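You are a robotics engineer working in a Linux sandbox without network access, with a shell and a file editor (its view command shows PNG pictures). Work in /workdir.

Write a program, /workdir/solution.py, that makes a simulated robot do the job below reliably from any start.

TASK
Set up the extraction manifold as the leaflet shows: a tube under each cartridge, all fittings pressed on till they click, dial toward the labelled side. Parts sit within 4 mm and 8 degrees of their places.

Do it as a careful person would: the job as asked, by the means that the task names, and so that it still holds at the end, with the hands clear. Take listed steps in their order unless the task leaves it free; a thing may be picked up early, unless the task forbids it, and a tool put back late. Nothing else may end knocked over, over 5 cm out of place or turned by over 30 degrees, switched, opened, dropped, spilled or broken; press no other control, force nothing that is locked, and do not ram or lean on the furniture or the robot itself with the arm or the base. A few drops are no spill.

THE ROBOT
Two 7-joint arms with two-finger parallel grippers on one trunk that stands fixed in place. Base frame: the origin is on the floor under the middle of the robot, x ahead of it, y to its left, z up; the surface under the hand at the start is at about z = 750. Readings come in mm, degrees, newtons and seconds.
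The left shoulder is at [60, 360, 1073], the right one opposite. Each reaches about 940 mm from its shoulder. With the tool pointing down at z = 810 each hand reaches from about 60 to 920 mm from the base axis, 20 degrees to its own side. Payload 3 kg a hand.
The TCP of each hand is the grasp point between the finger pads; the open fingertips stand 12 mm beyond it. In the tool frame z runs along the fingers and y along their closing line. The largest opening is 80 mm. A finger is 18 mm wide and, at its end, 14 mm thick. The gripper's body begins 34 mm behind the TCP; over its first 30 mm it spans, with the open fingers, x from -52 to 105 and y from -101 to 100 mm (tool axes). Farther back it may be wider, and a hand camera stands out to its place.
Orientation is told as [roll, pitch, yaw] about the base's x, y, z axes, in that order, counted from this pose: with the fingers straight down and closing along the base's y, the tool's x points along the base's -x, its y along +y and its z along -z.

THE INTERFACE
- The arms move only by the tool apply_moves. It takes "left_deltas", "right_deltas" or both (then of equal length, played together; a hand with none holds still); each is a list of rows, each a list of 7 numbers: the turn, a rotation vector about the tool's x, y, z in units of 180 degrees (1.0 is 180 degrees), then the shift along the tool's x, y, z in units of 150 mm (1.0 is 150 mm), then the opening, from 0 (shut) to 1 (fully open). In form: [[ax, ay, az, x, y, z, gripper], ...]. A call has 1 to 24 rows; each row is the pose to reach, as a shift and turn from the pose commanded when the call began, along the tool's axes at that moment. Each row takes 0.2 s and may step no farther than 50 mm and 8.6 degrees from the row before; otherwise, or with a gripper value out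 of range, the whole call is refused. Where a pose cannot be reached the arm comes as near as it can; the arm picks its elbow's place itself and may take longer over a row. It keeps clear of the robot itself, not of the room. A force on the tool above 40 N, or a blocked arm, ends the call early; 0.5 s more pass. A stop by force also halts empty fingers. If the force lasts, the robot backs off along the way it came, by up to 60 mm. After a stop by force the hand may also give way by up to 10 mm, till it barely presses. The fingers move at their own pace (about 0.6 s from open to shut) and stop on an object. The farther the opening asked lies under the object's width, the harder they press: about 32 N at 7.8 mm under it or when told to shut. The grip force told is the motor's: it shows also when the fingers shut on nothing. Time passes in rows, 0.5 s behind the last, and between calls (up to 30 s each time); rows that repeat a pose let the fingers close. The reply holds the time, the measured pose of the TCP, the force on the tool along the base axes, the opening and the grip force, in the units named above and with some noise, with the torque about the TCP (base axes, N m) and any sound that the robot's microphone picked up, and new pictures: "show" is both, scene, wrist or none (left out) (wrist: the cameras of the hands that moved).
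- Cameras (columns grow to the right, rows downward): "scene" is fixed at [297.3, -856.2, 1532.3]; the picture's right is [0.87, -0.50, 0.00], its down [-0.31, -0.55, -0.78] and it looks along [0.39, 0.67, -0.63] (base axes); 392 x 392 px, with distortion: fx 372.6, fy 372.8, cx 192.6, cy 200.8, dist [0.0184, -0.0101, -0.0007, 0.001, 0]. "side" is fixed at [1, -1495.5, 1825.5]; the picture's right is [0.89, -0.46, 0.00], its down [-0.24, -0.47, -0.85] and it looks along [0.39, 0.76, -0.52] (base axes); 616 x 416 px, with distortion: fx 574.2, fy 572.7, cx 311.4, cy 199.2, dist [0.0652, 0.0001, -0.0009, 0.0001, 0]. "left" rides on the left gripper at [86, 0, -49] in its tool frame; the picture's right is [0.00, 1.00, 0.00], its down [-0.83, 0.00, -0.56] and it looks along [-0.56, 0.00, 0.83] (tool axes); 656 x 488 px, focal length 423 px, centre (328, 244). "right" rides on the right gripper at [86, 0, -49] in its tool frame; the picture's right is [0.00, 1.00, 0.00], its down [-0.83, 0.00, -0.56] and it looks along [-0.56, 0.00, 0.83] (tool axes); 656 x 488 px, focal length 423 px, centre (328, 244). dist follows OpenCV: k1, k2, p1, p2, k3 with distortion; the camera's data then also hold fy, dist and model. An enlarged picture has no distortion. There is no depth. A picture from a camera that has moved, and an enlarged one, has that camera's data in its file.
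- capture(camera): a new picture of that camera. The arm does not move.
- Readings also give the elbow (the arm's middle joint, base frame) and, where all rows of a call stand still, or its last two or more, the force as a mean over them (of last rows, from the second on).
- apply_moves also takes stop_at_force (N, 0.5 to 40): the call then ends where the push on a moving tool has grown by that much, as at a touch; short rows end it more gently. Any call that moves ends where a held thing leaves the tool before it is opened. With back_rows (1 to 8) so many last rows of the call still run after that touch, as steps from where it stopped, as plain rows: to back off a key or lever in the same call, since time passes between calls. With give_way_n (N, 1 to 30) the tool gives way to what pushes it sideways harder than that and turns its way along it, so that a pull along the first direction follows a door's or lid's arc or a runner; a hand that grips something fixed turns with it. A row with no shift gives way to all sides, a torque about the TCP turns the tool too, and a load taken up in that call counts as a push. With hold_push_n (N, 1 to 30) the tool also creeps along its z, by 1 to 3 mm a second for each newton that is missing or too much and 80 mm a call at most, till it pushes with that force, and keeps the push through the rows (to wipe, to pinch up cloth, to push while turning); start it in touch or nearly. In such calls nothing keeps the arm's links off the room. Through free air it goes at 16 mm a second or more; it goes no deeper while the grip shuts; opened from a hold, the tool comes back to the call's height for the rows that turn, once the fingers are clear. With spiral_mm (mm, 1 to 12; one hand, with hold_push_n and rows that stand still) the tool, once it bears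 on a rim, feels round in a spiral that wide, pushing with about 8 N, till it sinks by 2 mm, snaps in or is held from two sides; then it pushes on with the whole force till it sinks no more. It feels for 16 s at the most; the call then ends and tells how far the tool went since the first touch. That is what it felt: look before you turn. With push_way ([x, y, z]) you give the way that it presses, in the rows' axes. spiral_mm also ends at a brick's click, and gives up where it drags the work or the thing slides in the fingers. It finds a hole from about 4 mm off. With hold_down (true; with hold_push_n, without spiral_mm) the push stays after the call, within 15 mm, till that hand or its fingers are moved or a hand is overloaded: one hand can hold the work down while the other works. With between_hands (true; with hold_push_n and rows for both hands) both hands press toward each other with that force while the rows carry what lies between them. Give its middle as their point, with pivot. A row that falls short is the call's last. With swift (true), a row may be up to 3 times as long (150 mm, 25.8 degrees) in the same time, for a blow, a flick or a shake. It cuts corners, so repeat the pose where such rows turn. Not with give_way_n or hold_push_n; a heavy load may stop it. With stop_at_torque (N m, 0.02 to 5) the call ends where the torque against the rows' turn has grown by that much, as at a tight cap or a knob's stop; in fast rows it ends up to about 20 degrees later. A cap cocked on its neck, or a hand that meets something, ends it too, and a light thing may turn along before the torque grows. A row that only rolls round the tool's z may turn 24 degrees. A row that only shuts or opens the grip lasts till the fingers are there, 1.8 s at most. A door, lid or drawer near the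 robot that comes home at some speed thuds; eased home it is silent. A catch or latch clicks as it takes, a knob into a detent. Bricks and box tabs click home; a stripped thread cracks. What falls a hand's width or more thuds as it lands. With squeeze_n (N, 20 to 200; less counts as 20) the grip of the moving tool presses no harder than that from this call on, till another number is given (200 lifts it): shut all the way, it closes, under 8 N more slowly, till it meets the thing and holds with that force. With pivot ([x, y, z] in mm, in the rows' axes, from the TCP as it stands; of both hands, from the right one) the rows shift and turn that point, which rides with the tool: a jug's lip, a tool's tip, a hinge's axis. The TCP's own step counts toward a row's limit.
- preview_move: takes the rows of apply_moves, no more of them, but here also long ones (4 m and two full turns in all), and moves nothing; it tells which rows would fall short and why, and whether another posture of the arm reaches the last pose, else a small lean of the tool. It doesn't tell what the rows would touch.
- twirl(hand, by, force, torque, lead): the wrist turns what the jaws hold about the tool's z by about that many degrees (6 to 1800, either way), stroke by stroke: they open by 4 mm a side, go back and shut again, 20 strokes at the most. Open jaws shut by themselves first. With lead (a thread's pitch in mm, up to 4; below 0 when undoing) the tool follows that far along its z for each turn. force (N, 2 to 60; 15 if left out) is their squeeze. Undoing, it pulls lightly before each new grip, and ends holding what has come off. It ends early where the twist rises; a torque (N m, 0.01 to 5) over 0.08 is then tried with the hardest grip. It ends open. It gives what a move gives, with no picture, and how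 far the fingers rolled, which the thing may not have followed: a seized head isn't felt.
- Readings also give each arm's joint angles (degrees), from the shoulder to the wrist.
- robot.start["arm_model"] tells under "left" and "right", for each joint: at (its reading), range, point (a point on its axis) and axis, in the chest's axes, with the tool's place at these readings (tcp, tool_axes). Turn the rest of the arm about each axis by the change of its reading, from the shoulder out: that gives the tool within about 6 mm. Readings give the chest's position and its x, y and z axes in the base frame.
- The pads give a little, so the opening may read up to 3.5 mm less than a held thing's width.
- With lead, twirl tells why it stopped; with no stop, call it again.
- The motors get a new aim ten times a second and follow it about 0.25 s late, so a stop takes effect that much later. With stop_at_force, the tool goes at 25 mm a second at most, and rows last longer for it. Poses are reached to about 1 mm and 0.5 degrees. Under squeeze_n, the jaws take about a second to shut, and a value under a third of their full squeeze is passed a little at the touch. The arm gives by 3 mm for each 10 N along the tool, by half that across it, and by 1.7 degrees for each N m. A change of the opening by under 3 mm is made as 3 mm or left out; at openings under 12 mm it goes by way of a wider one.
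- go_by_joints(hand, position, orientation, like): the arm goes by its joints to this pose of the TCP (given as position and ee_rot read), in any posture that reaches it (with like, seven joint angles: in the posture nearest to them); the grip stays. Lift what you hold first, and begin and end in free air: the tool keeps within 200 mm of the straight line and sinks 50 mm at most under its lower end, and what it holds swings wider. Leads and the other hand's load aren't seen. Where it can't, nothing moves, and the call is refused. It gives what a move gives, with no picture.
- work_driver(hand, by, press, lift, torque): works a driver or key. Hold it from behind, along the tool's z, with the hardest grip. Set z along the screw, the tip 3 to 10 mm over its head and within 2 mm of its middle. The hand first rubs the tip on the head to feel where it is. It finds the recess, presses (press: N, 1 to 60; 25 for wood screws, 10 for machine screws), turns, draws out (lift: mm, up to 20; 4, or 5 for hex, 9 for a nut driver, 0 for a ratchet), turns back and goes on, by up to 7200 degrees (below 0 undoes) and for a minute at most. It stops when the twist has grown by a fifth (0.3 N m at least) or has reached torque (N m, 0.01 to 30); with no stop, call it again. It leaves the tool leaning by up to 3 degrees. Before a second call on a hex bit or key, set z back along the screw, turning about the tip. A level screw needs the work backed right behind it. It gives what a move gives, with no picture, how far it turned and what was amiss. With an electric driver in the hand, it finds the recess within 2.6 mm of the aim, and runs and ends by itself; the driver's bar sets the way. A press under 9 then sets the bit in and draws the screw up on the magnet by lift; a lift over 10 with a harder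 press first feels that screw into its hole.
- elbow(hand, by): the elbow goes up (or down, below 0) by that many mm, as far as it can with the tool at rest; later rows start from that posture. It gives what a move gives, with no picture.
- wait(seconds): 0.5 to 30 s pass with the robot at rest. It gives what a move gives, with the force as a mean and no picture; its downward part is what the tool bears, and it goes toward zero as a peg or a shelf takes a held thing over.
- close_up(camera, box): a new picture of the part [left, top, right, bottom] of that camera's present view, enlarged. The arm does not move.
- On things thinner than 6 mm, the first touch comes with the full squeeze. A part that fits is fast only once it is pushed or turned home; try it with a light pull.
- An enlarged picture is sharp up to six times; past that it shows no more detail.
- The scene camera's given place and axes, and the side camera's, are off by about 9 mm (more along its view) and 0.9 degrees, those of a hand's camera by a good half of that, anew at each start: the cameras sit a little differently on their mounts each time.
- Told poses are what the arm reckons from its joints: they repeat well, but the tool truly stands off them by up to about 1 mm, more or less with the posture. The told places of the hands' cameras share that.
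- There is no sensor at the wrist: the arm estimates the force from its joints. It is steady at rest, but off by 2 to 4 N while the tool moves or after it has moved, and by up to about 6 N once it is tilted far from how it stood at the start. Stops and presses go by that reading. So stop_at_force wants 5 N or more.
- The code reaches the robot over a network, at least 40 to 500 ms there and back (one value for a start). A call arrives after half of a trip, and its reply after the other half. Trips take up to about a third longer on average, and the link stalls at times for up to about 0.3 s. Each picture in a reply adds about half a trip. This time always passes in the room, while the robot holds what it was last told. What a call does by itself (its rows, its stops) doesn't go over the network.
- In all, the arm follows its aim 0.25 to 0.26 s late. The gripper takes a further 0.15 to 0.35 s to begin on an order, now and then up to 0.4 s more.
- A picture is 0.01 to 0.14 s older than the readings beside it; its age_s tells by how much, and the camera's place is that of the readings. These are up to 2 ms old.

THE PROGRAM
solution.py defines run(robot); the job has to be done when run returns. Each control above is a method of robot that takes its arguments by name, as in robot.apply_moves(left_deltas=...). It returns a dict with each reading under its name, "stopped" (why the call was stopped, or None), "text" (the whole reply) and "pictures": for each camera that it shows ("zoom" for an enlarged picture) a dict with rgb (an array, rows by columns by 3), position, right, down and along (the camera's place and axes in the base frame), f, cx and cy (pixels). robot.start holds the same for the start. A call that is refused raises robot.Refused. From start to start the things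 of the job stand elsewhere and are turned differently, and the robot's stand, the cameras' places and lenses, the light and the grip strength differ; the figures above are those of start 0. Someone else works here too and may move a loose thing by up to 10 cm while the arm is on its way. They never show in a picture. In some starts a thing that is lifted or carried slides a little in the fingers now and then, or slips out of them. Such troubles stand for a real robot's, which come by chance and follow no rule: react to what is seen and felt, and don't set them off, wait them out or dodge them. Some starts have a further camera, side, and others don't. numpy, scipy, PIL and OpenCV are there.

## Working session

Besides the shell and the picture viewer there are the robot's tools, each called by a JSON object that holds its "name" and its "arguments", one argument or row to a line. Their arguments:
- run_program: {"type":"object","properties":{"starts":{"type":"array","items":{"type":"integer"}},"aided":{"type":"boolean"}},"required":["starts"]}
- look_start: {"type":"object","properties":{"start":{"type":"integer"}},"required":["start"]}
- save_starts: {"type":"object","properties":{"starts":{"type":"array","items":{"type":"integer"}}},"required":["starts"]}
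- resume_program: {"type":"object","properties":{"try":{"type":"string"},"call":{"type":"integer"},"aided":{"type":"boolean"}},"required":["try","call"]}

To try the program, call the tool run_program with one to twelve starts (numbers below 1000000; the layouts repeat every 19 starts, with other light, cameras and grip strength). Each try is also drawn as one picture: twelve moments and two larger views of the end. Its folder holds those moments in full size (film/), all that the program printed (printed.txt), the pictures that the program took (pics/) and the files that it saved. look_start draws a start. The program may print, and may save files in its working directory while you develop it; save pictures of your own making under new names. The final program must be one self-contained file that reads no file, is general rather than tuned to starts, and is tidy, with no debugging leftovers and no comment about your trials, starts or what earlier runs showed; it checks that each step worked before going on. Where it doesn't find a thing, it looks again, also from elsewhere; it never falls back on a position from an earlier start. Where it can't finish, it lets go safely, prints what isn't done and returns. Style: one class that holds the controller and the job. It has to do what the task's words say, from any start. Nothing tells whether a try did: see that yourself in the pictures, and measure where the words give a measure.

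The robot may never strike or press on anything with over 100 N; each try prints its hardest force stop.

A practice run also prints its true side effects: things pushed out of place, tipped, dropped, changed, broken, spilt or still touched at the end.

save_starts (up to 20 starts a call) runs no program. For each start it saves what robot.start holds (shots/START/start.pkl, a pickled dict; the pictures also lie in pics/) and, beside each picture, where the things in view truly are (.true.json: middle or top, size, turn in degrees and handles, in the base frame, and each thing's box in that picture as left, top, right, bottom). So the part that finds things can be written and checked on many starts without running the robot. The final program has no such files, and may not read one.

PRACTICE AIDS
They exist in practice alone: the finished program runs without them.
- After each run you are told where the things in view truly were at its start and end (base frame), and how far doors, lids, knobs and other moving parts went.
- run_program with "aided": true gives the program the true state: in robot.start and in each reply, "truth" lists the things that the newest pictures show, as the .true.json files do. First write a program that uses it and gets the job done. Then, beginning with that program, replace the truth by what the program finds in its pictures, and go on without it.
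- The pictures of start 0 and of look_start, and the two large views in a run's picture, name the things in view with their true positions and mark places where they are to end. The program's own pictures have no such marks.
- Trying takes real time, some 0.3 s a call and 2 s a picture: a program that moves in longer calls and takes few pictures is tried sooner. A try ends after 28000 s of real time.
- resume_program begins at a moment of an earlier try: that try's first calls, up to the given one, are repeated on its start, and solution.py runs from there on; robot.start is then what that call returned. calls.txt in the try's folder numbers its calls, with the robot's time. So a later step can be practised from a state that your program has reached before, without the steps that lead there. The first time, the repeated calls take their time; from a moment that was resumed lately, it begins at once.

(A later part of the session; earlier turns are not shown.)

View /workdir/m_side0.png

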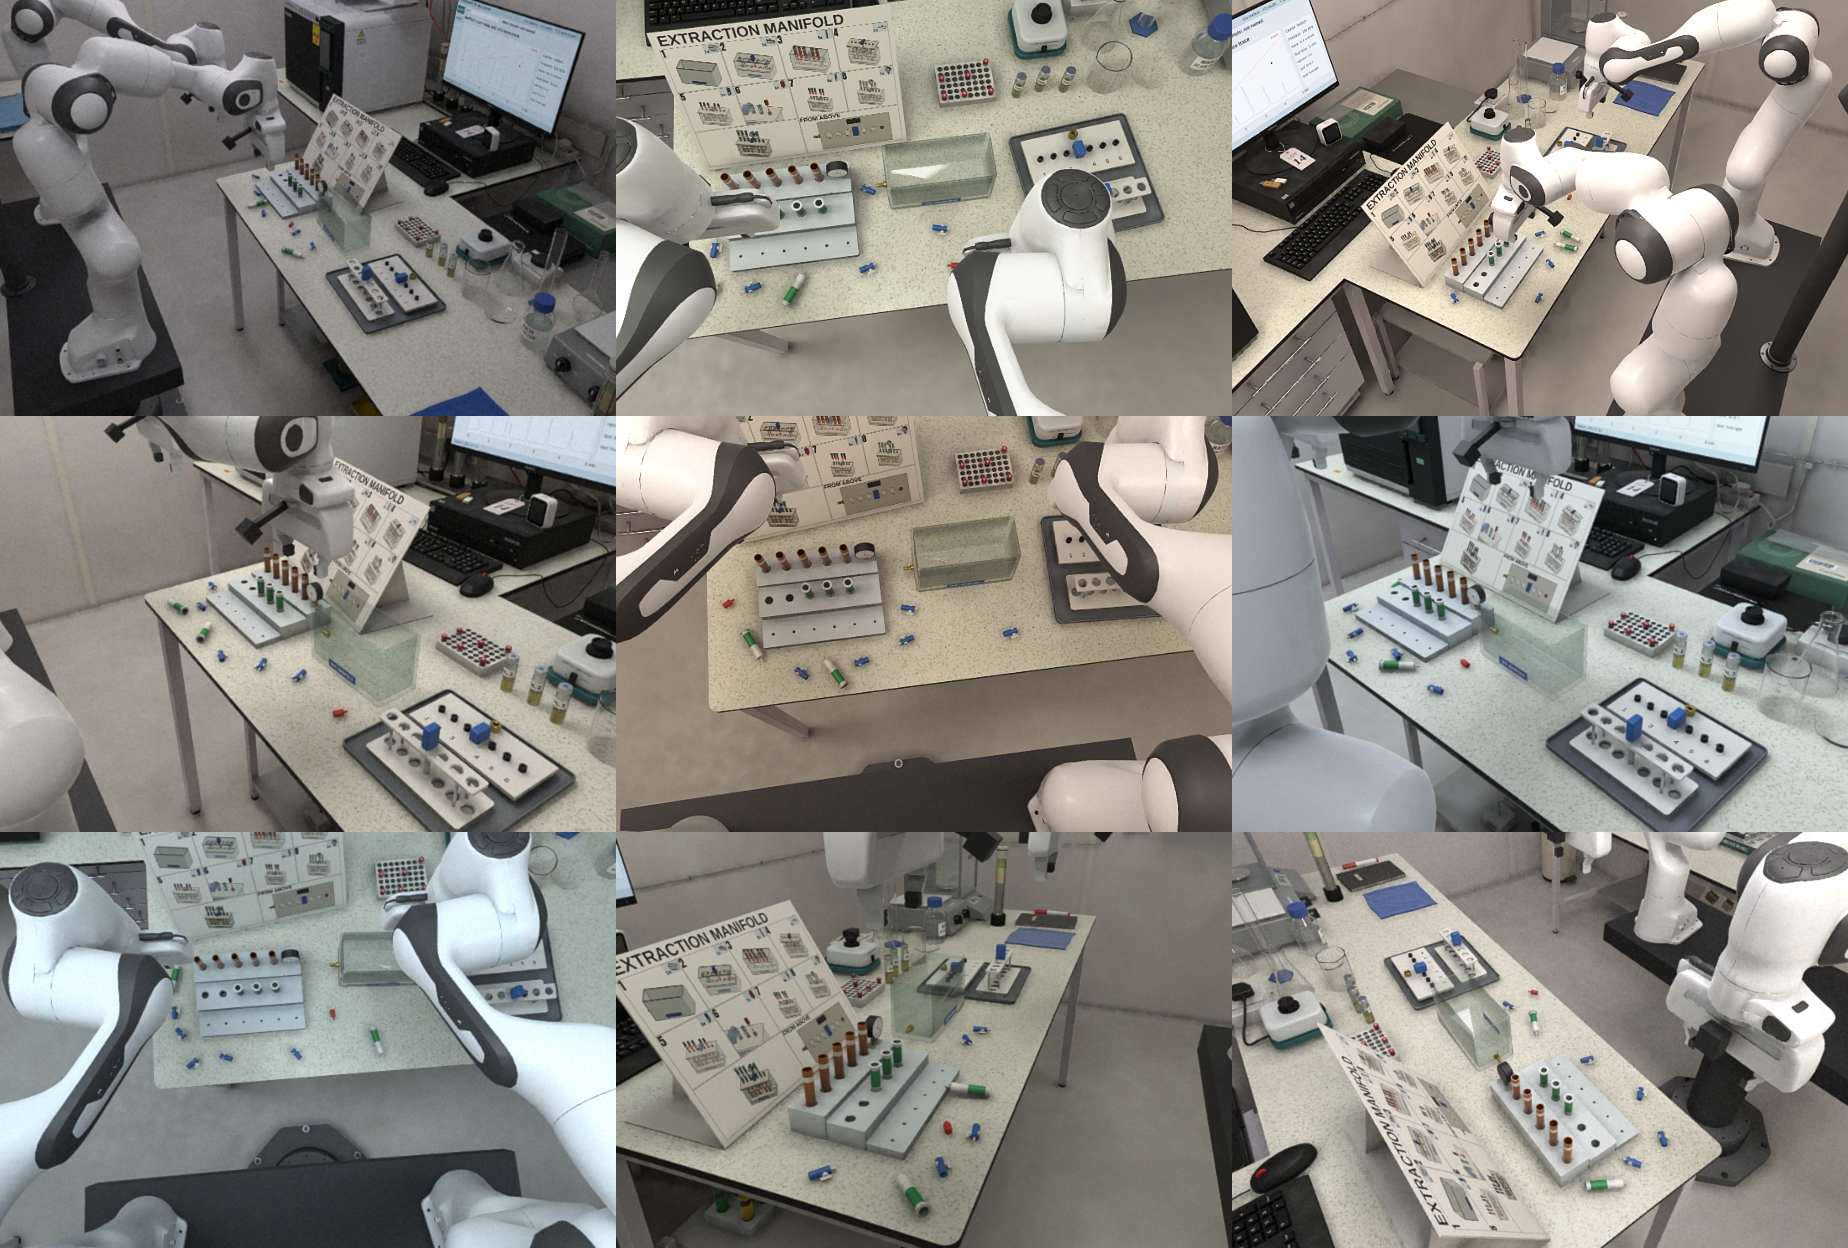

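View /workdir/m_side1.png

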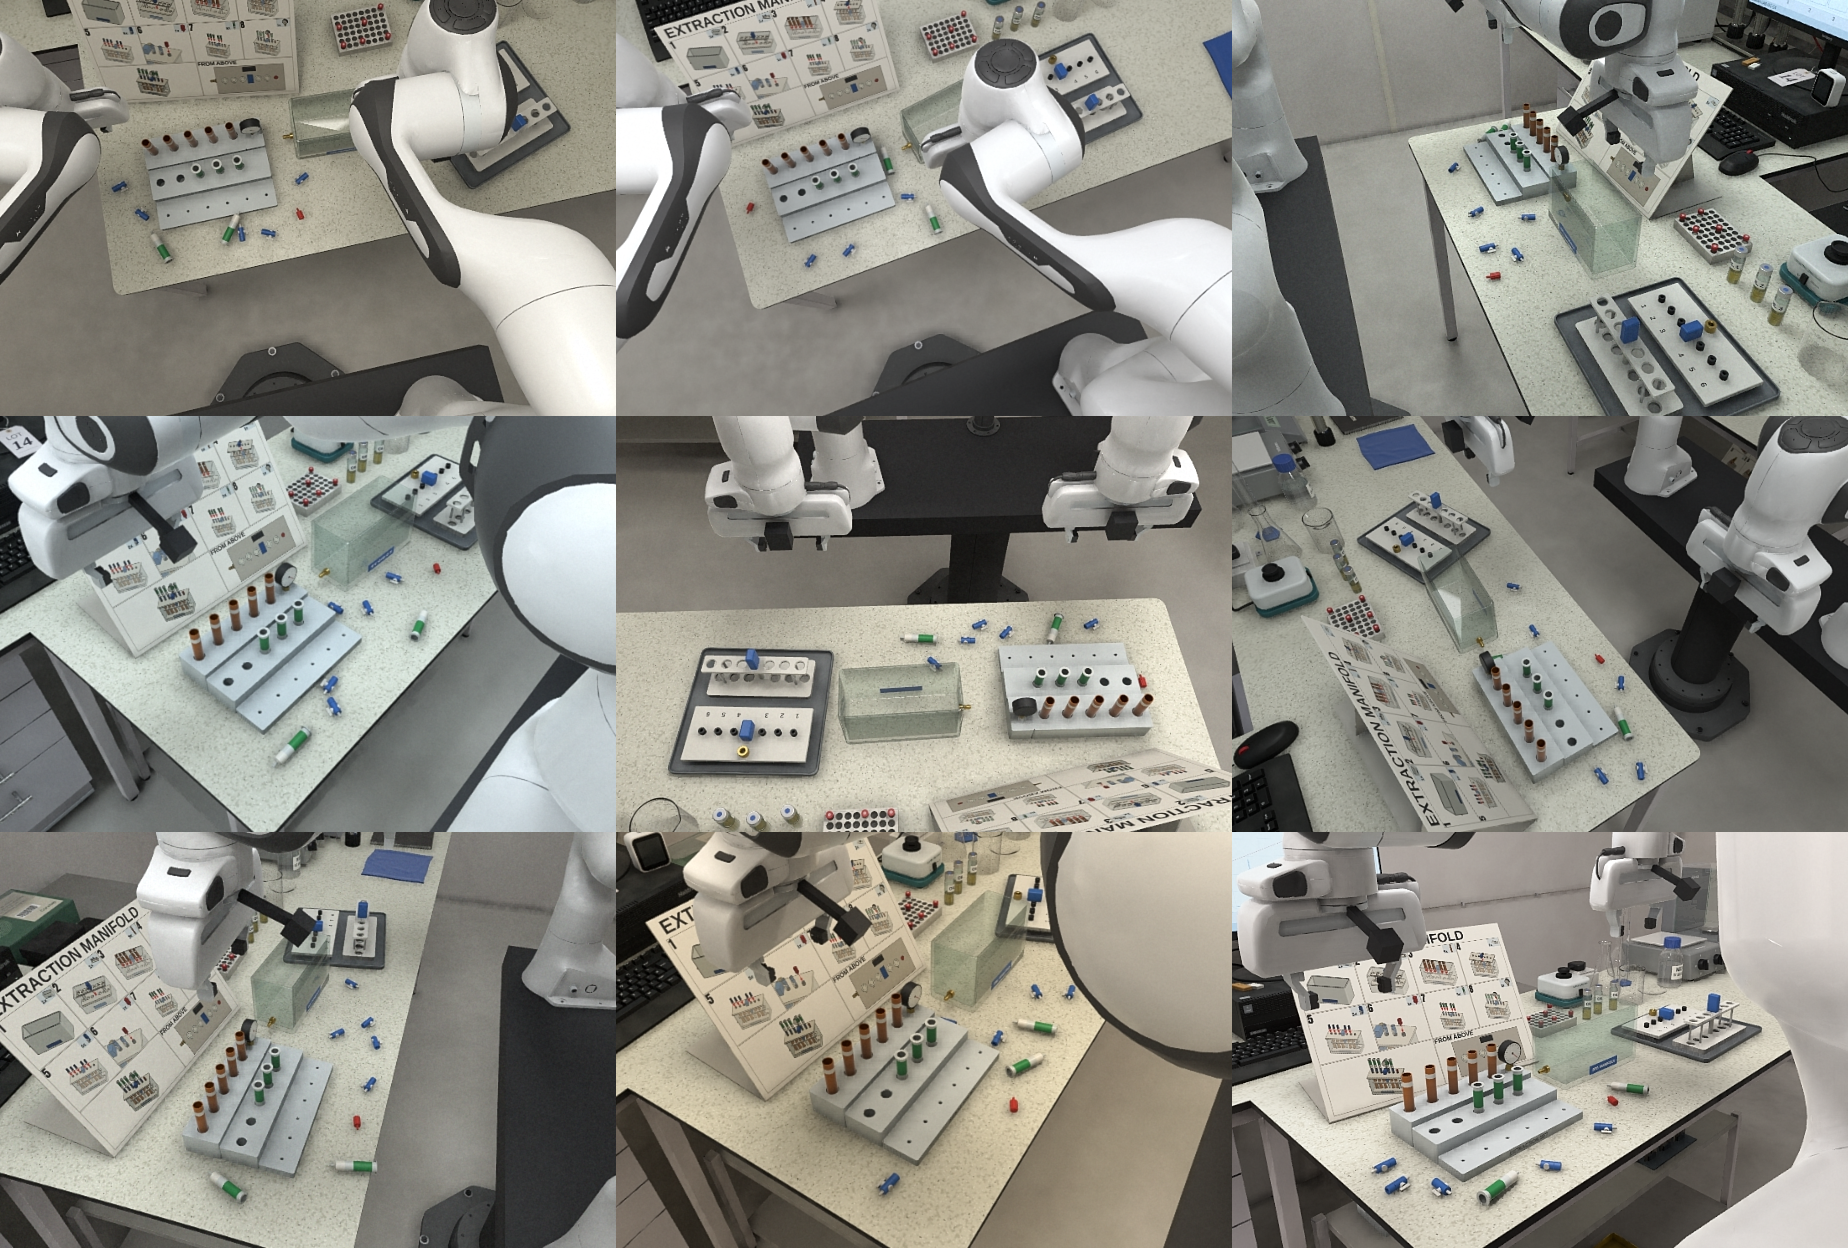

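```bash
cd /workdir; grep -vE "tank|carrier|lid" truth_all.txt | awk '{ if ($1=="==") print "==",$2; else print}' | sed 's/amber test //; s/blue //; s/green sorbent //; s/\.0//g; s/\[16, 16, 100\]//; s/\[12, 21, 37\]//; s/\[21, 21, 76\]//; s/\[7.., ...\] *$//' | tr -s ' ' | tr '\n' ';' | sed 's/==/\n==/g'
```

```text
== 0; tube [796, 194, 804] -90 0 ; tube [796, 152, 804] -90 0 ; tube [796, 110, 804] -90 0 ; tube [796, 68, 804] -90 0 ; tube [796, 26, 804] -90 0 ; stopcock [662, 274, 755] 30 90 ; cartridge [587, -226, 759] -54 87 ; stopcock [595, 26, 755] -19 90 ; cartridge [587, 83, 759] -179 87 ; stopcock [622, 159, 755] 12 90 ; cartridge [730, 110, 792] -90 0 ; stopcock [637, -125, 755] 107 90 ; cartridge [730, 68, 792] -90 0 ;
== 1; tube [796, 94, 804] -90 0 ; tube [796, 52, 804] -90 0 ; tube [796, 10, 804] -90 0 ; tube [796, -32, 804] -90 0 ; tube [796, -74, 804] -90 0 ; stopcock [776, -164, 755] -29 90 ; cartridge [589, 161, 759] -40 87 ; stopcock [600, 80, 755] 15 90 ; cartridge [587, -7, 759] -35 87 ; stopcock [667, -304, 755] 167 90 ; cartridge [730, 10, 792] -90 0 ; stopcock [686, 143, 755] -101 90 ; cartridge [730, -32, 792] -90 0 ;
== 2; tube [696, 194, 804] -90 0 ; tube [696, 152, 804] -90 0 ; tube [696, 110, 804] -90 0 ; tube [696, 68, 804] -90 0 ; tube [696, 26, 804] -90 0 ; stopcock [669, 250, 755] 59 90 ; cartridge [481, -72, 759] 6 87 ; stopcock [494, 3, 755] -118 90 ; cartridge [480, -117, 759] 173 87 ; stopcock [521, -301, 755] -108 90 ; cartridge [630, 110, 792] -90 0 ; stopcock [459, 131, 755] -175 90 ; cartridge [630, 68, 792] -90 0 ;
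== 3; tube [696, 244, 804] -90 0 ; tube [696, 202, 804] -90 0 ; tube [696, 160, 804] -90 0 ; tube [696, 118, 804] -90 0 ; tube [696, 76, 804] -90 0 ; stopcock [515, 240, 755] -2 90 ; cartridge [464, 268, 759] 99 87 ; stopcock [553, -116, 755] 116 90 ; cartridge [474, 129, 759] 50 87 ; stopcock [465, 29, 755] -19 90 ; cartridge [630, 160, 792] -90 0 ; stopcock [511, -44, 755] 131 90 ; cartridge [630, 118, 792] -90 0 ;
== 4; tube [596, 194, 804] -90 0 ; tube [596, 152, 804] -90 0 ; tube [596, 110, 804] -90 0 ; tube [596, 68, 804] -90 0 ; tube [596, 26, 804] -90 0 ; stopcock [385, 25, 755] 14 90 ; cartridge [369, 78, 759] 30 87 ; stopcock [379, 143, 755] -44 90 ; cartridge [443, 236, 759] -153 87 ; stopcock [418, -73, 755] 18 90 ; cartridge [530, 110, 792] -90 0 ; stopcock [481, -91, 755] 164 90 ; cartridge [530, 68, 792] -90 0 ;
== 5; tube [646, 294, 804] -90 0 ; tube [646, 252, 804] -90 0 ; tube [646, 210, 804] -90 0 ; tube [646, 168, 804] -90 0 ; tube [646, 126, 804] -90 0 ; stopcock [446, 257, 755] 95 90 ; cartridge [607, 350, 759] -165 87 ; stopcock [395, 185, 755] 167 90 ; cartridge [442, 87, 759] -49 87 ; stopcock [445, -15, 755] 14 90 ; cartridge [580, 210, 792] -90 0 ; stopcock [465, 129, 755] -17 90 ; cartridge [580, 168, 792] -90 0 ;
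== 6; tube [646, 194, 804] -90 0 ; tube [646, 152, 804] -90 0 ; tube [646, 110, 804] -90 0 ; tube [646, 68, 804] -90 0 ; tube [646, 26, 804] -90 0 ; stopcock [424, 232, 755] -141 90 ; cartridge [626, 273, 759] 165 87 ; stopcock [493, 262, 755] 131 90 ; cartridge [439, -203, 759] -167 87 ; stopcock [436, 160, 755] -20 90 ; cartridge [580, 110, 792] -90 0 ; stopcock [553, 272, 755] -88 90 ; cartridge [580, 68, 792] -90 0 ;
== 7; tube [746, 144, 804] -90 0 ; tube [746, 102, 804] -90 0 ; tube [746, 60, 804] -90 0 ; tube [746, 18, 804] -90 0 ; tube [746, -24, 804] -90 0 ; stopcock [673, 233, 755] 140 90 ; cartridge [553, -26, 763] -172 94 ; stopcock [529, 159, 755] -148 90 ; cartridge [550, 225, 759] -41 87 ; stopcock [596, -266, 755] 101 90 ; cartridge [680, 60, 792] -90 0 ; stopcock [613, -208, 755] 36 90 ; cartridge [680, 18, 792] -90 0 ;
== 8; tube [796, 144, 804] -90 0 ; tube [796, 102, 804] -90 0 ; tube [796, 60, 804] -90 0 ; tube [796, 18, 804] -90 0 ; tube [796, -24, 804] -90 0 ; stopcock [559, 95, 755] 129 90 ; cartridge [629, -211, 759] 63 87 ; stopcock [647, -307, 755] 17 90 ; cartridge [755, 208, 759] 151 87 ; stopcock [593, -42, 755] 75 90 ; cartridge [730, 60, 792] -90 0 ; stopcock [685, 198, 755] -148 90 ; cartridge [730, 18, 792] -90 0 ;
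== 9; tube [696, 94, 804] -90 0 ; tube [696, 52, 804] -90 0 ; tube [696, 10, 804] -90 0 ; tube [696, -32, 804] -90 0 ; tube [696, -74, 804] -90 0 ; stopcock [646, 182, 755] -161 90 ; cartridge [509, -31, 763] 70 95 ; stopcock [582, 149, 755] -47 90 ; cartridge [502, 122, 759] 21 87 ; stopcock [495, -51, 755] -91 90 ; cartridge [630, 10, 792] -90 0 ; stopcock [478, -106, 755] 157 90 ; cartridge [630, -32, 792] -90 0 ;
== 10; tube [696, 144, 804] -90 0 ; tube [696, 102, 804] -90 0 ; tube [696, 60, 804] -90 0 ; tube [696, 18, 804] -90 0 ; tube [696, -24, 804] -90 0 ; stopcock [474, 43, 755] -148 90 ; cartridge [479, -154, 759] 1 87 ; stopcock [498, -239, 755] 18 90 ; cartridge [647, -102, 759] -2 87 ; stopcock [563, -234, 755] 54 90 ; cartridge [630, 60, 792] -90 0 ; stopcock [541, -120, 755] 160 90 ; cartridge [630, 18, 792] -90 0 ;
== 11; tube [646, 244, 804] -90 0 ; tube [646, 202, 804] -90 0 ; tube [646, 160, 804] -90 0 ; tube [646, 118, 804] -90 0 ; tube [646, 76, 804] -90 0 ; stopcock [445, 190, 755] -44 90 ; cartridge [617, 324, 759] -25 88 ; stopcock [434, 8, 755] 113 90 ; cartridge [556, 297, 759] 135 88 ; stopcock [467, -155, 755] -173 90 ; cartridge [580, 160, 792] -90 0 ; stopcock [529, -48, 755] 69 90 ; cartridge [580, 118, 792] -90 0 ;
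== 12; tube [596, 294, 804] -90 0 ; tube [596, 252, 804] -90 0 ; tube [596, 210, 804] -90 0 ; tube [596, 168, 804] -90 0 ; tube [596, 126, 804] -90 0 ; stopcock [382, 210, 755] 67 90 ; cartridge [378, -31, 759] -72 87 ; stopcock [522, 32, 755] -91 90 ; cartridge [385, 308, 759] 90 87 ; stopcock [418, 180, 757] -171 90 ; cartridge [530, 210, 792] -90 0 ; stopcock [482, -100, 755] 103 90 ; cartridge [530, 168, 792] -90 0 ;
== 13; tube [696, 194, 804] -90 0 ; tube [696, 152, 804] -90 0 ; tube [696, 110, 804] -90 0 ; tube [696, 68, 804] -90 0 ; tube [696, 26, 804] -90 0 ; stopcock [512, -98, 755] 178 90 ; cartridge [508, -195, 759] -97 87 ; stopcock [498, -10, 755] 47 90 ; cartridge [499, 83, 759] -106 88 ; stopcock [479, -63, 755] 24 90 ; cartridge [630, 110, 792] -90 0 ; stopcock [485, 168, 755] 28 90 ; cartridge [630, 68, 792] -90 0 ;
== 14; tube [796, 244, 804] -90 0 ; tube [796, 202, 804] -90 0 ; tube [796, 160, 804] -90 0 ; tube [796, 118, 804] -90 0 ; tube [796, 76, 804] -90 0 ; stopcock [709, 312, 755] -177 90 ; cartridge [616, 250, 759] -106 87 ; stopcock [641, 344, 755] 148 90 ; cartridge [747, -1, 759] -114 88 ; stopcock [655, -28, 755] -1 90 ; cartridge [730, 160, 792] -90 0 ; stopcock [626, -172, 755] 46 90 ; cartridge [730, 118, 792] -90 0 ;
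== 15; tube [646, 294, 804] -90 0 ; tube [646, 252, 804] -90 0 ; tube [646, 210, 804] -90 0 ; tube [646, 168, 804] -90 0 ; tube [646, 126, 804] -90 0 ; stopcock [505, -28, 755] -38 90 ; cartridge [400, 271, 757] 103 90 ; stopcock [412, 93, 755] -15 90 ; cartridge [582, 360, 759] -21 87 ; stopcock [443, -81, 755] 155 90 ; cartridge [580, 210, 792] -90 0 ; stopcock [510, -200, 755] 63 90 ; cartridge [580, 168, 792] -90 0 ;
== 16; tube [646, 144, 804] -90 0 ; tube [646, 102, 804] -90 0 ; tube [646, 60, 804] -90 0 ; tube [646, 18, 804] -90 0 ; tube [646, -24, 804] -90 0 ; stopcock [504, -122, 755] -171 90 ; cartridge [466, -177, 759] 13 87 ; stopcock [504, 213, 755] -5 90 ; cartridge [437, -89, 759] -114 87 ; stopcock [603, -111, 755] -81 90 ; cartridge [580, 60, 792] -90 0 ; stopcock [451, -295, 755] 11 90 ; cartridge [580, 18, 792] -90 0 ;
== 17; tube [746, 144, 804] -90 0 ; tube [746, 102, 804] -90 0 ; tube [746, 60, 804] -90 0 ; tube [746, 18, 804] -90 0 ; tube [746, -24, 804] -90 0 ; stopcock [694, 226, 755] 2 90 ; cartridge [535, 138, 759] -80 87 ; stopcock [532, -78, 755] 128 90 ; cartridge [592, -213, 759] 24 87 ; stopcock [590, 199, 755] 89 90 ; cartridge [680, 60, 792] -90 0 ; stopcock [528, 56, 755] -56 90 ; cartridge [680, 18, 792] -90 0 ;
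== 18; tube [796, 194, 804] -90 0 ; tube [796, 152, 804] -90 0 ; tube [796, 110, 804] -90 0 ; tube [796, 68, 804] -90 0 ; tube [796, 26, 804] -90 0 ; stopcock [592, 147, 755] -9 90 ; cartridge [737, 288, 759] -162 87 ; stopcock [567, 257, 755] -176 90 ; cartridge [672, -82, 759] -165 87 ; stopcock [579, -42, 755] 52 90 ; cartridge [730, 110, 792] -90 0 ; stopcock [670, -153, 755] -46 90 ; cartridge [730, 68, 792] -90 0 ;
```

```bash
cd /workdir; mkdir -p dev; cat > dev/base.py <<'E'
import numpy as np, cv2, pickle
from scipy.spatial.transform import Rotation as Rot
from PIL import Image
R0 = np.diag([-1.0, 1.0, -1.0])
CAM_P = np.array([86.0, 0, -49]); 
CAM_R = np.array([[0, 1, 0], [-0.8264, 0, -0.563], [-0.563, 0, 0.8264]]).T   # columns right, down, along in tool
def rpy(r, p, y):
    return Rot.from_euler('xyz', [r, p, y], degrees=True).as_matrix() @ R0
class Ctl:
    def __init__(s, robot):
        s.r = robot; s.last = robot.start; s.cmd = {}; s.grip = {}
        for h in ('left', 'right'):
            s.sync(h); s.grip[h] = min(1.0, s.last[h + '_opening'] / 80)
    def meas(s, h):
        return np.array(s.last[h + '_position'], float), rpy(*s.last[h + '_ee_rot'])
    def sync(s, h): s.cmd[h] = s.meas(h)
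    def rows(s, h, poses, g):
        p0, Rc = s.cmd[h]
        return [[*(Rot.from_matrix(Rc.T @ R).as_rotvec() / np.pi), *(Rc.T @ (p - p0) / 150), g] for p, R in poses]
    def move(s, h, p=None, R=None, g=None, step=45, astep=8, hold=0, **kw):
        p0, Rc = s.cmd[h]
        p = p0 if p is None else np.array(p, float); R = Rc if R is None else R
        if g is not None: s.grip[h] = g
        rv = Rot.from_matrix(Rc.T @ R).as_rotvec()
        n = max(1, int(np.ceil(max(np.linalg.norm(p - p0) / step, np.degrees(np.linalg.norm(rv)) / astep))))
        poses = [(p0 + (p - p0) * k / n, Rc @ Rot.from_rotvec(rv * k / n).as_matrix()) for k in range(1, n + 1)]
        poses += [poses[-1]] * hold
        while poses:
            ch, poses = poses[:24], poses[24:]
            rows = [[float(v) for v in r] for r in s.rows(h, ch, s.grip[h])]
            s.last = s.r.apply_moves(**{h + '_deltas': rows}, **kw)
            s.cmd[h] = ch[-1]
            if s.last['stopped']:
                print('STOP', s.last['stopped']); s.sync(h); break
        return s.last
    def lookat(s, h, cam, tgt, yaw=None):
        cam = np.array(cam, float); a = np.array(tgt, float) - cam; a /= np.linalg.norm(a)
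        if yaw is None: yaw = np.degrees(np.arctan2(a[1], a[0]))
        r = np.array([-np.sin(np.radians(yaw)), np.cos(np.radians(yaw)), 0]); r -= a * (r @ a); r /= np.linalg.norm(r)
        C = np.column_stack([r, np.cross(a, r), a])
        R = C @ CAM_R.T
        u, _, vt = np.linalg.svd(R); R = u @ vt
        return s.move(h, cam - R @ CAM_P, R)
    def snap(s, h, name=None, box=None):
        rep = s.r.capture(camera=h) if box is None else s.r.close_up(camera=h, box=list(box))
        pic = rep['pictures'][h if box is None else 'zoom']
        if name:
            pickle.dump((pic, {k: v for k, v in rep.items() if k != 'pictures'}), open(name + '.pkl', 'wb'))
            Image.fromarray(pic['rgb']).save(name + '.png')
        return pic
E
cat > dev/e1.py <<'E'
def run(robot):
    c = Ctl(robot)
    t = [x for x in robot.start['truth']['things'] if 'tube' in x['name'] and 'amber' in x['name']] if isinstance(robot.start['truth'], dict) else [x for x in robot.start['truth'] if 'amber' in x['name']]
    print(robot.start['truth'])
    m = np.mean([x['centre'] for x in t], 0)
    c.lookat('left', m + [-200, -30, 260], m + [130, -30, 90])
    print(c.last['text'])
    p = c.snap('left', 'leaf')
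    for i in range(3):
        for j in range(3):
            c.snap('left', f'leaf{i}{j}', [60 + j * 170, 20 + i * 130, 60 + j * 170 + 200, 20 + i * 130 + 150])
E
cat dev/base.py dev/e1.py > solution.py
```

```text
(no output)
```

{"name": "run_program", "arguments": {
  "starts": [0],
  "aided": true
}}

```text
start 0: the program ran to its end; ended at 5 s after 11 calls; force stops 0; side effects: none; picture: runs/002_start0/film.png
truly, at the start (base frame, mm): glass manifold tank middle [772.0, -186.0, 811.0], turned -94.0 degrees; white tube carrier middle [681.0, -486.0, 805.0], turned -93.0 degrees; white manifold lid middle [796.0, -493.0, 775.0], turned -93.0 degrees; amber test tube middle [796.0, 194.0, 804.0], turned -90.0 degrees; amber test tube middle [796.0, 152.0, 804.0], turned -90.0 degrees; amber test tube middle [796.0, 110.0, 804.0], turned -90.0 degrees; amber test tube middle [796.0, 68.0, 804.0], turned -90.0 degrees; amber test tube middle [796.0, 26.0, 804.0], turned -90.0 degrees; blue stopcock middle [662.0, 274.0, 755.0], turned 30.0 degrees; green sorbent cartridge middle [587.0, -226.0, 759.0], turned -54.0 degrees; blue stopcock middle [595.0, 26.0, 755.0], turned -19.0 degrees; green sorbent cartridge middle [587.0, 83.0, 759.0], turned -179.0 degrees; blue stopcock middle [622.0, 159.0, 755.0], turned 12.0 degrees; green sorbent cartridge middle [730.0, 110.0, 792.0], turned -90.0 degrees; blue stopcock middle [637.0, -125.0, 755.0], turned 107.0 degrees; green sorbent cartridge middle [730.0, 68.0, 792.0], turned -90.0 degrees
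truly, at the end (base frame, mm): glass manifold tank middle [772.0, -186.0, 811.0], turned -94.0 degrees; white tube carrier middle [681.0, -486.0, 805.0], turned -93.0 degrees; white manifold lid middle [796.0, -493.0, 775.0], turned -93.0 degrees; amber test tube middle [796.0, 194.0, 804.0], turned -90.0 degrees; amber test tube middle [796.0, 152.0, 804.0], turned -90.0 degrees; amber test tube middle [796.0, 110.0, 804.0], turned -90.0 degrees; amber test tube middle [796.0, 68.0, 804.0], turned -90.0 degrees; amber test tube middle [796.0, 26.0, 804.0], turned -90.0 degrees; blue stopcock middle [662.0, 274.0, 755.0], turned 30.0 degrees; green sorbent cartridge middle [587.0, -226.0, 759.0], turned -54.0 degrees; blue stopcock middle [595.0, 26.0, 755.0], turned -19.0 degrees; green sorbent cartridge middle [587.0, 83.0, 759.0], turned -179.0 degrees; blue stopcock middle [622.0, 159.0, 755.0], turned 12.0 degrees; green sorbent cartridge middle [730.0, 110.0, 792.0], turned -90.0 degrees; blue stopcock middle [637.0, -125.0, 755.0], turned 107.0 degrees; green sorbent cartridge middle [730.0, 68.0, 792.0], turned -90.0 degrees
mber test tube', 'centre': [796.0, 152.0, 804.0], 'size': [16.0, 16.0, 100.0], 'yaw': -90.0, 'tilt': 0, 'foot_top_z': [754.0, 854.0]}, {'name': 'amber test tube', 'centre': [796.0, 110.0, 804.0], 'size': [16.0, 16.0, 100.0], 'yaw': -90.0, 'tilt': 0, 'foot_top_z': [754.0, 854.0]}, {'name': 'amber test tube', 'centre': [796.0, 68.0, 804.0], 'size': [16.0, 16.0, 100.0], 'yaw': -90.0, 'tilt': 0, 'foot_top_z': [754.0, 854.0]}, {'name': 'amber test tube', 'centre': [796.0, 26.0, 804.0], 'size': [16.0, 16.0, 100.0], 'yaw': -90.0, 'tilt': 0, 'foot_top_z': [754.0, 854.0]}, {'name': 'blue stopcock', 'centre': [662.0, 274.0, 755.0], 'size': [12.0,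 21.0, 37.0], 'yaw': 30.0, 'tilt': 90, 'foot_top_z': [747.0, 763.0]}, {'name': 'green sorbent cartridge', 'centre': [587.0, -226.0, 759.0], 'size': [21.0, 21.0, 76.0], 'yaw': -54.0, 'tilt': 87, 'foot_top_z': [747.0, 771.0]}, {'name': 'blue stopcock', 'centre': [595.0, 26.0, 755.0], 'size': [12.0, 21.0, 37.0], 'yaw': -19.0, 'tilt': 90, 'foot_top_z': [747.0, 763.0]}, {'name': 'green sorbent cartridge', 'centre': [587.0, 83.0, 759.0], 'size': [21.0, 21.0, 76.0], 'yaw': -179.0, 'tilt': 87, 'foot_top_z': [747.0, 771.0]}, {'name': 'blue stopcock', 'centre': [622.0, 159.0, 755.0], 'size': [12.0, 21.0, 37.0], 'yaw': 12.0, 'tilt': 90, 'foot_top_z': [747.0, 763.0]}, {'name': 'green sorbent cartridge', 'centre': [730.0, 110.0, 792.0], 'size': [21.0, 21.0, 76.0], 'yaw': -90.0, 'tilt': 0, 'foot_top_z': [754.0, 831.0]}, {'name': 'blue stopcock', 'centre': [637.0, -125.0, 755.0], 'size': [12.0, 21.0, 37.0], 'yaw': 107.0, 'tilt': 90, 'foot_top_z': [747.0, 763.0]}, {'name': 'green sorbent cartridge', 'centre': [730.0, 68.0, 792.0], 'size': [21.0, 21.0, 76.0], 'yaw': -90.0, 'tilt': 0, 'foot_top_z': [754.0, 831.0]}]
time_s: 1.6
left_position: [695.1, 80.0, 1062.3]
left_ee_rot: [0.0, -28.3, 0.3]
left_ft_force: [-1.4, 2.3, 0.0]
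left_torque: [-0.06, -0.1, -0.17]
left_opening: 80.1
left_grip_force: 0.1
left_joint angles: [17.2, 15.4, 8.3, 108.0, -25.6, 33.3, 43.6]
left_elbow: [212.1, 300.9, 1355.9]
right_position: [504.1, -217.8, 1101.9]
right_ee_rot: [-0.2, 0.1, 0.1]
right_ft_force: [-0.5, -0.5, 0.2]
right_torque: [0.09, -0.17, -0.03]
right_opening: 80.1
right_grip_force: 0.0
right_joint angles: [8.8, -15.4, 8.3, 130.7, 2.2, 64.7, 15.8]
right_elbow: [53.0, -348.9, 1399.0]
left joints allow a turn about the tool's z of: [260.0, -80.0]
chest position: [-0.2, 0.1, 1072.9]
chest axes: [[1.0, 0.0, 0.0002], [0.0, 1.0, -0.0001], [-0.0002, 0.0001, 1.0]]
```

```bash
cd /workdir; ls -R runs/002_start0 | head -70; cat runs/002_start0/calls.txt
```

```text
runs/002_start0:
calls.txt
film
film.png
leaf.pkl
leaf.png
leaf00.pkl
leaf00.png
leaf01.pkl
leaf01.png
leaf02.pkl
leaf02.png
leaf10.pkl
leaf10.png
leaf11.pkl
leaf11.png
leaf12.pkl
leaf12.png
leaf20.pkl
leaf20.png
leaf21.pkl
leaf21.png
leaf22.pkl
leaf22.png
pics
printed.txt
solution.py

runs/002_start0/film:
00_0s.png
01_0s.png
02_0s.png
03_0s.png
04_0s.png
05_0s.png
06_5s.png
07_5s.png
08_5s.png
09_5s.png
10_5s.png
11_5s.png

runs/002_start0/pics:
000_left.json
000_left.png
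000_right.json
000_right.png
000_scene.json
000_scene.png
000_side.json
000_side.png
002_left.json
002_left.png
003_zoom.json
003_zoom.png
004_zoom.json
004_zoom.png
005_zoom.json
005_zoom.png
006_zoom.json
006_zoom.png
007_zoom.json
007_zoom.png
008_zoom.json
008_zoom.png
009_zoom.json
009_zoom.png
010_zoom.json
010_zoom.png
011_zoom.json
1 1.6 s apply_moves
2 1.7 s capture
3 2.0 s close_up
4 2.3 s close_up
5 2.7 s close_up
6 3.1 s close_up
7 3.4 s close_up
8 3.7 s close_up
9 4.0 s close_up
10 4.3 s close_up
11 4.7 s close_up
```

View /workdir/runs/002_start0/leaf.png

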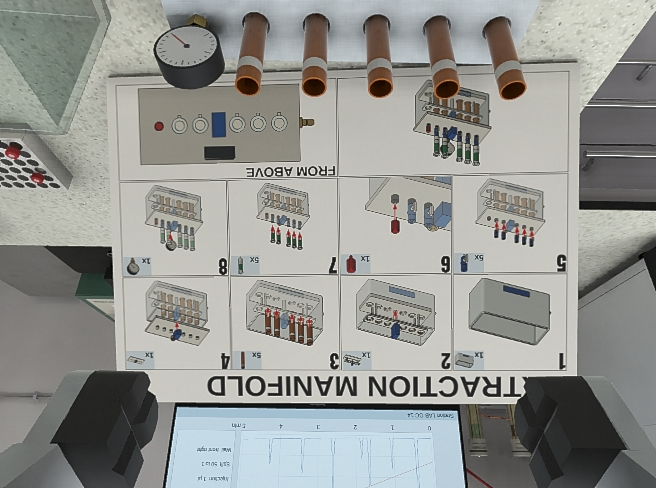

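```bash
cd /workdir; cat runs/002_start0/pics/003_zoom.json; python3 -c "
from PIL import Image
print(Image.open('runs/002_start0/leaf00.png').size)"
```

```text
{"position": [596.1, 79.6, 1064.1], "right": [-0.0025, 1.0, -0.0024], "down": [0.4579, 0.0033, 0.889], "along": [0.889, 0.0011, -0.458], "f": 1375.8, "cx": 874.6, "cy": 728.7, "age_s": 0.04}(656, 488)
```

```bash
cd /workdir; cat > dev/e1.py <<'E'
def run(robot):
    c = Ctl(robot)
    m = np.array([796, 110, 804.])
    c.lookat('left', m + [-200, -30, 260], m + [130, -30, 90])
    boxes = [[450,272,570,372],[335,272,455,372],[225,272,345,372],[115,272,235,372],[450,175,570,275],[335,175,455,275],[225,175,345,275],[115,175,235,275],[385,70,525,175],[120,70,330,180]]
    for i,b in enumerate(boxes):
        c.snap('left', f'leaf{i}', b)
E
cat dev/base.py dev/e1.py > solution.py
```

```text
(no output)
```

{"name": "run_program", "arguments": {
  "starts": [0],
  "aided": true
}}

```text
start 0: the program ran to its end; ended at 5 s after 11 calls; force stops 0; side effects: none; picture: runs/003_start0/film.png
truly, at the start (base frame, mm): glass manifold tank middle [772.0, -186.0, 811.0], turned -94.0 degrees; white tube carrier middle [681.0, -486.0, 805.0], turned -93.0 degrees; white manifold lid middle [796.0, -493.0, 775.0], turned -93.0 degrees; amber test tube middle [796.0, 194.0, 804.0], turned -90.0 degrees; amber test tube middle [796.0, 152.0, 804.0], turned -90.0 degrees; amber test tube middle [796.0, 110.0, 804.0], turned -90.0 degrees; amber test tube middle [796.0, 68.0, 804.0], turned -90.0 degrees; amber test tube middle [796.0, 26.0, 804.0], turned -90.0 degrees; blue stopcock middle [662.0, 274.0, 755.0], turned 30.0 degrees; green sorbent cartridge middle [587.0, -226.0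, 759.0], turned -54.0 degrees; blue stopcock middle [595.0, 26.0, 755.0], turned -19.0 degrees; green sorbent cartridge middle [587.0, 83.0, 759.0], turned -179.0 degrees; blue stopcock middle [622.0, 159.0, 755.0], turned 12.0 degrees; green sorbent cartridge middle [730.0, 110.0, 792.0], turned -90.0 degrees; blue stopcock middle [637.0, -125.0, 755.0], turned 107.0 degrees; green sorbent cartridge middle [730.0, 68.0, 792.0], turned -90.0 degrees
truly, at the end (base frame, mm): glass manifold tank middle [772.0, -186.0, 811.0], turned -94.0 degrees; white tube carrier middle [681.0, -486.0, 805.0], turned -93.0 degrees; white manifold lid middle [796.0, -493.0, 775.0], turned -93.0 degrees; amber test tube middle [796.0, 194.0, 804.0], turned -90.0 degrees; amber test tube middle [796.0, 152.0, 804.0], turned -90.0 degrees; amber test tube middle [796.0, 110.0, 804.0], turned -90.0 degrees; amber test tube middle [796.0, 68.0, 804.0], turned -90.0 degrees; amber test tube middle [796.0, 26.0, 804.0], turned -90.0 degrees; blue stopcock middle [662.0, 274.0, 755.0], turned 30.0 degrees; green sorbent cartridge middle [587.0, -226.0, 759.0], turned -54.0 degrees; blue stopcock middle [595.0, 26.0, 755.0], turned -19.0 degrees; green sorbent cartridge middle [587.0, 83.0, 759.0], turned -179.0 degrees; blue stopcock middle [622.0, 159.0, 755.0], turned 12.0 degrees; green sorbent cartridge middle [730.0, 110.0, 792.0], turned -90.0 degrees; blue stopcock middle [637.0, -125.0, 755.0], turned 107.0 degrees; green sorbent cartridge middle [730.0, 68.0, 792.0], turned -90.0 degrees
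```

```bash
cd /workdir; python3 -c "
from PIL import Image
W=Image.new('RGB',(500*4,420*2))
for i in range(8):
    W.paste(Image.open(f'runs/003_start0/leaf{i}.png').rotate(180).resize((500,420),Image.LANCZOS),((i%4)*500,(i//4)*420))
W.save('v.png')
W=Image.new('RGB',(1400,500))
W.paste(Image.open(f'runs/003_start0/leaf8.png').rotate(180),(0,0))
W.paste(Image.open(f'runs/003_start0/leaf9.png').rotate(180),(700,0))
W.save('v2.png')
"
```

```text
(no output)
```

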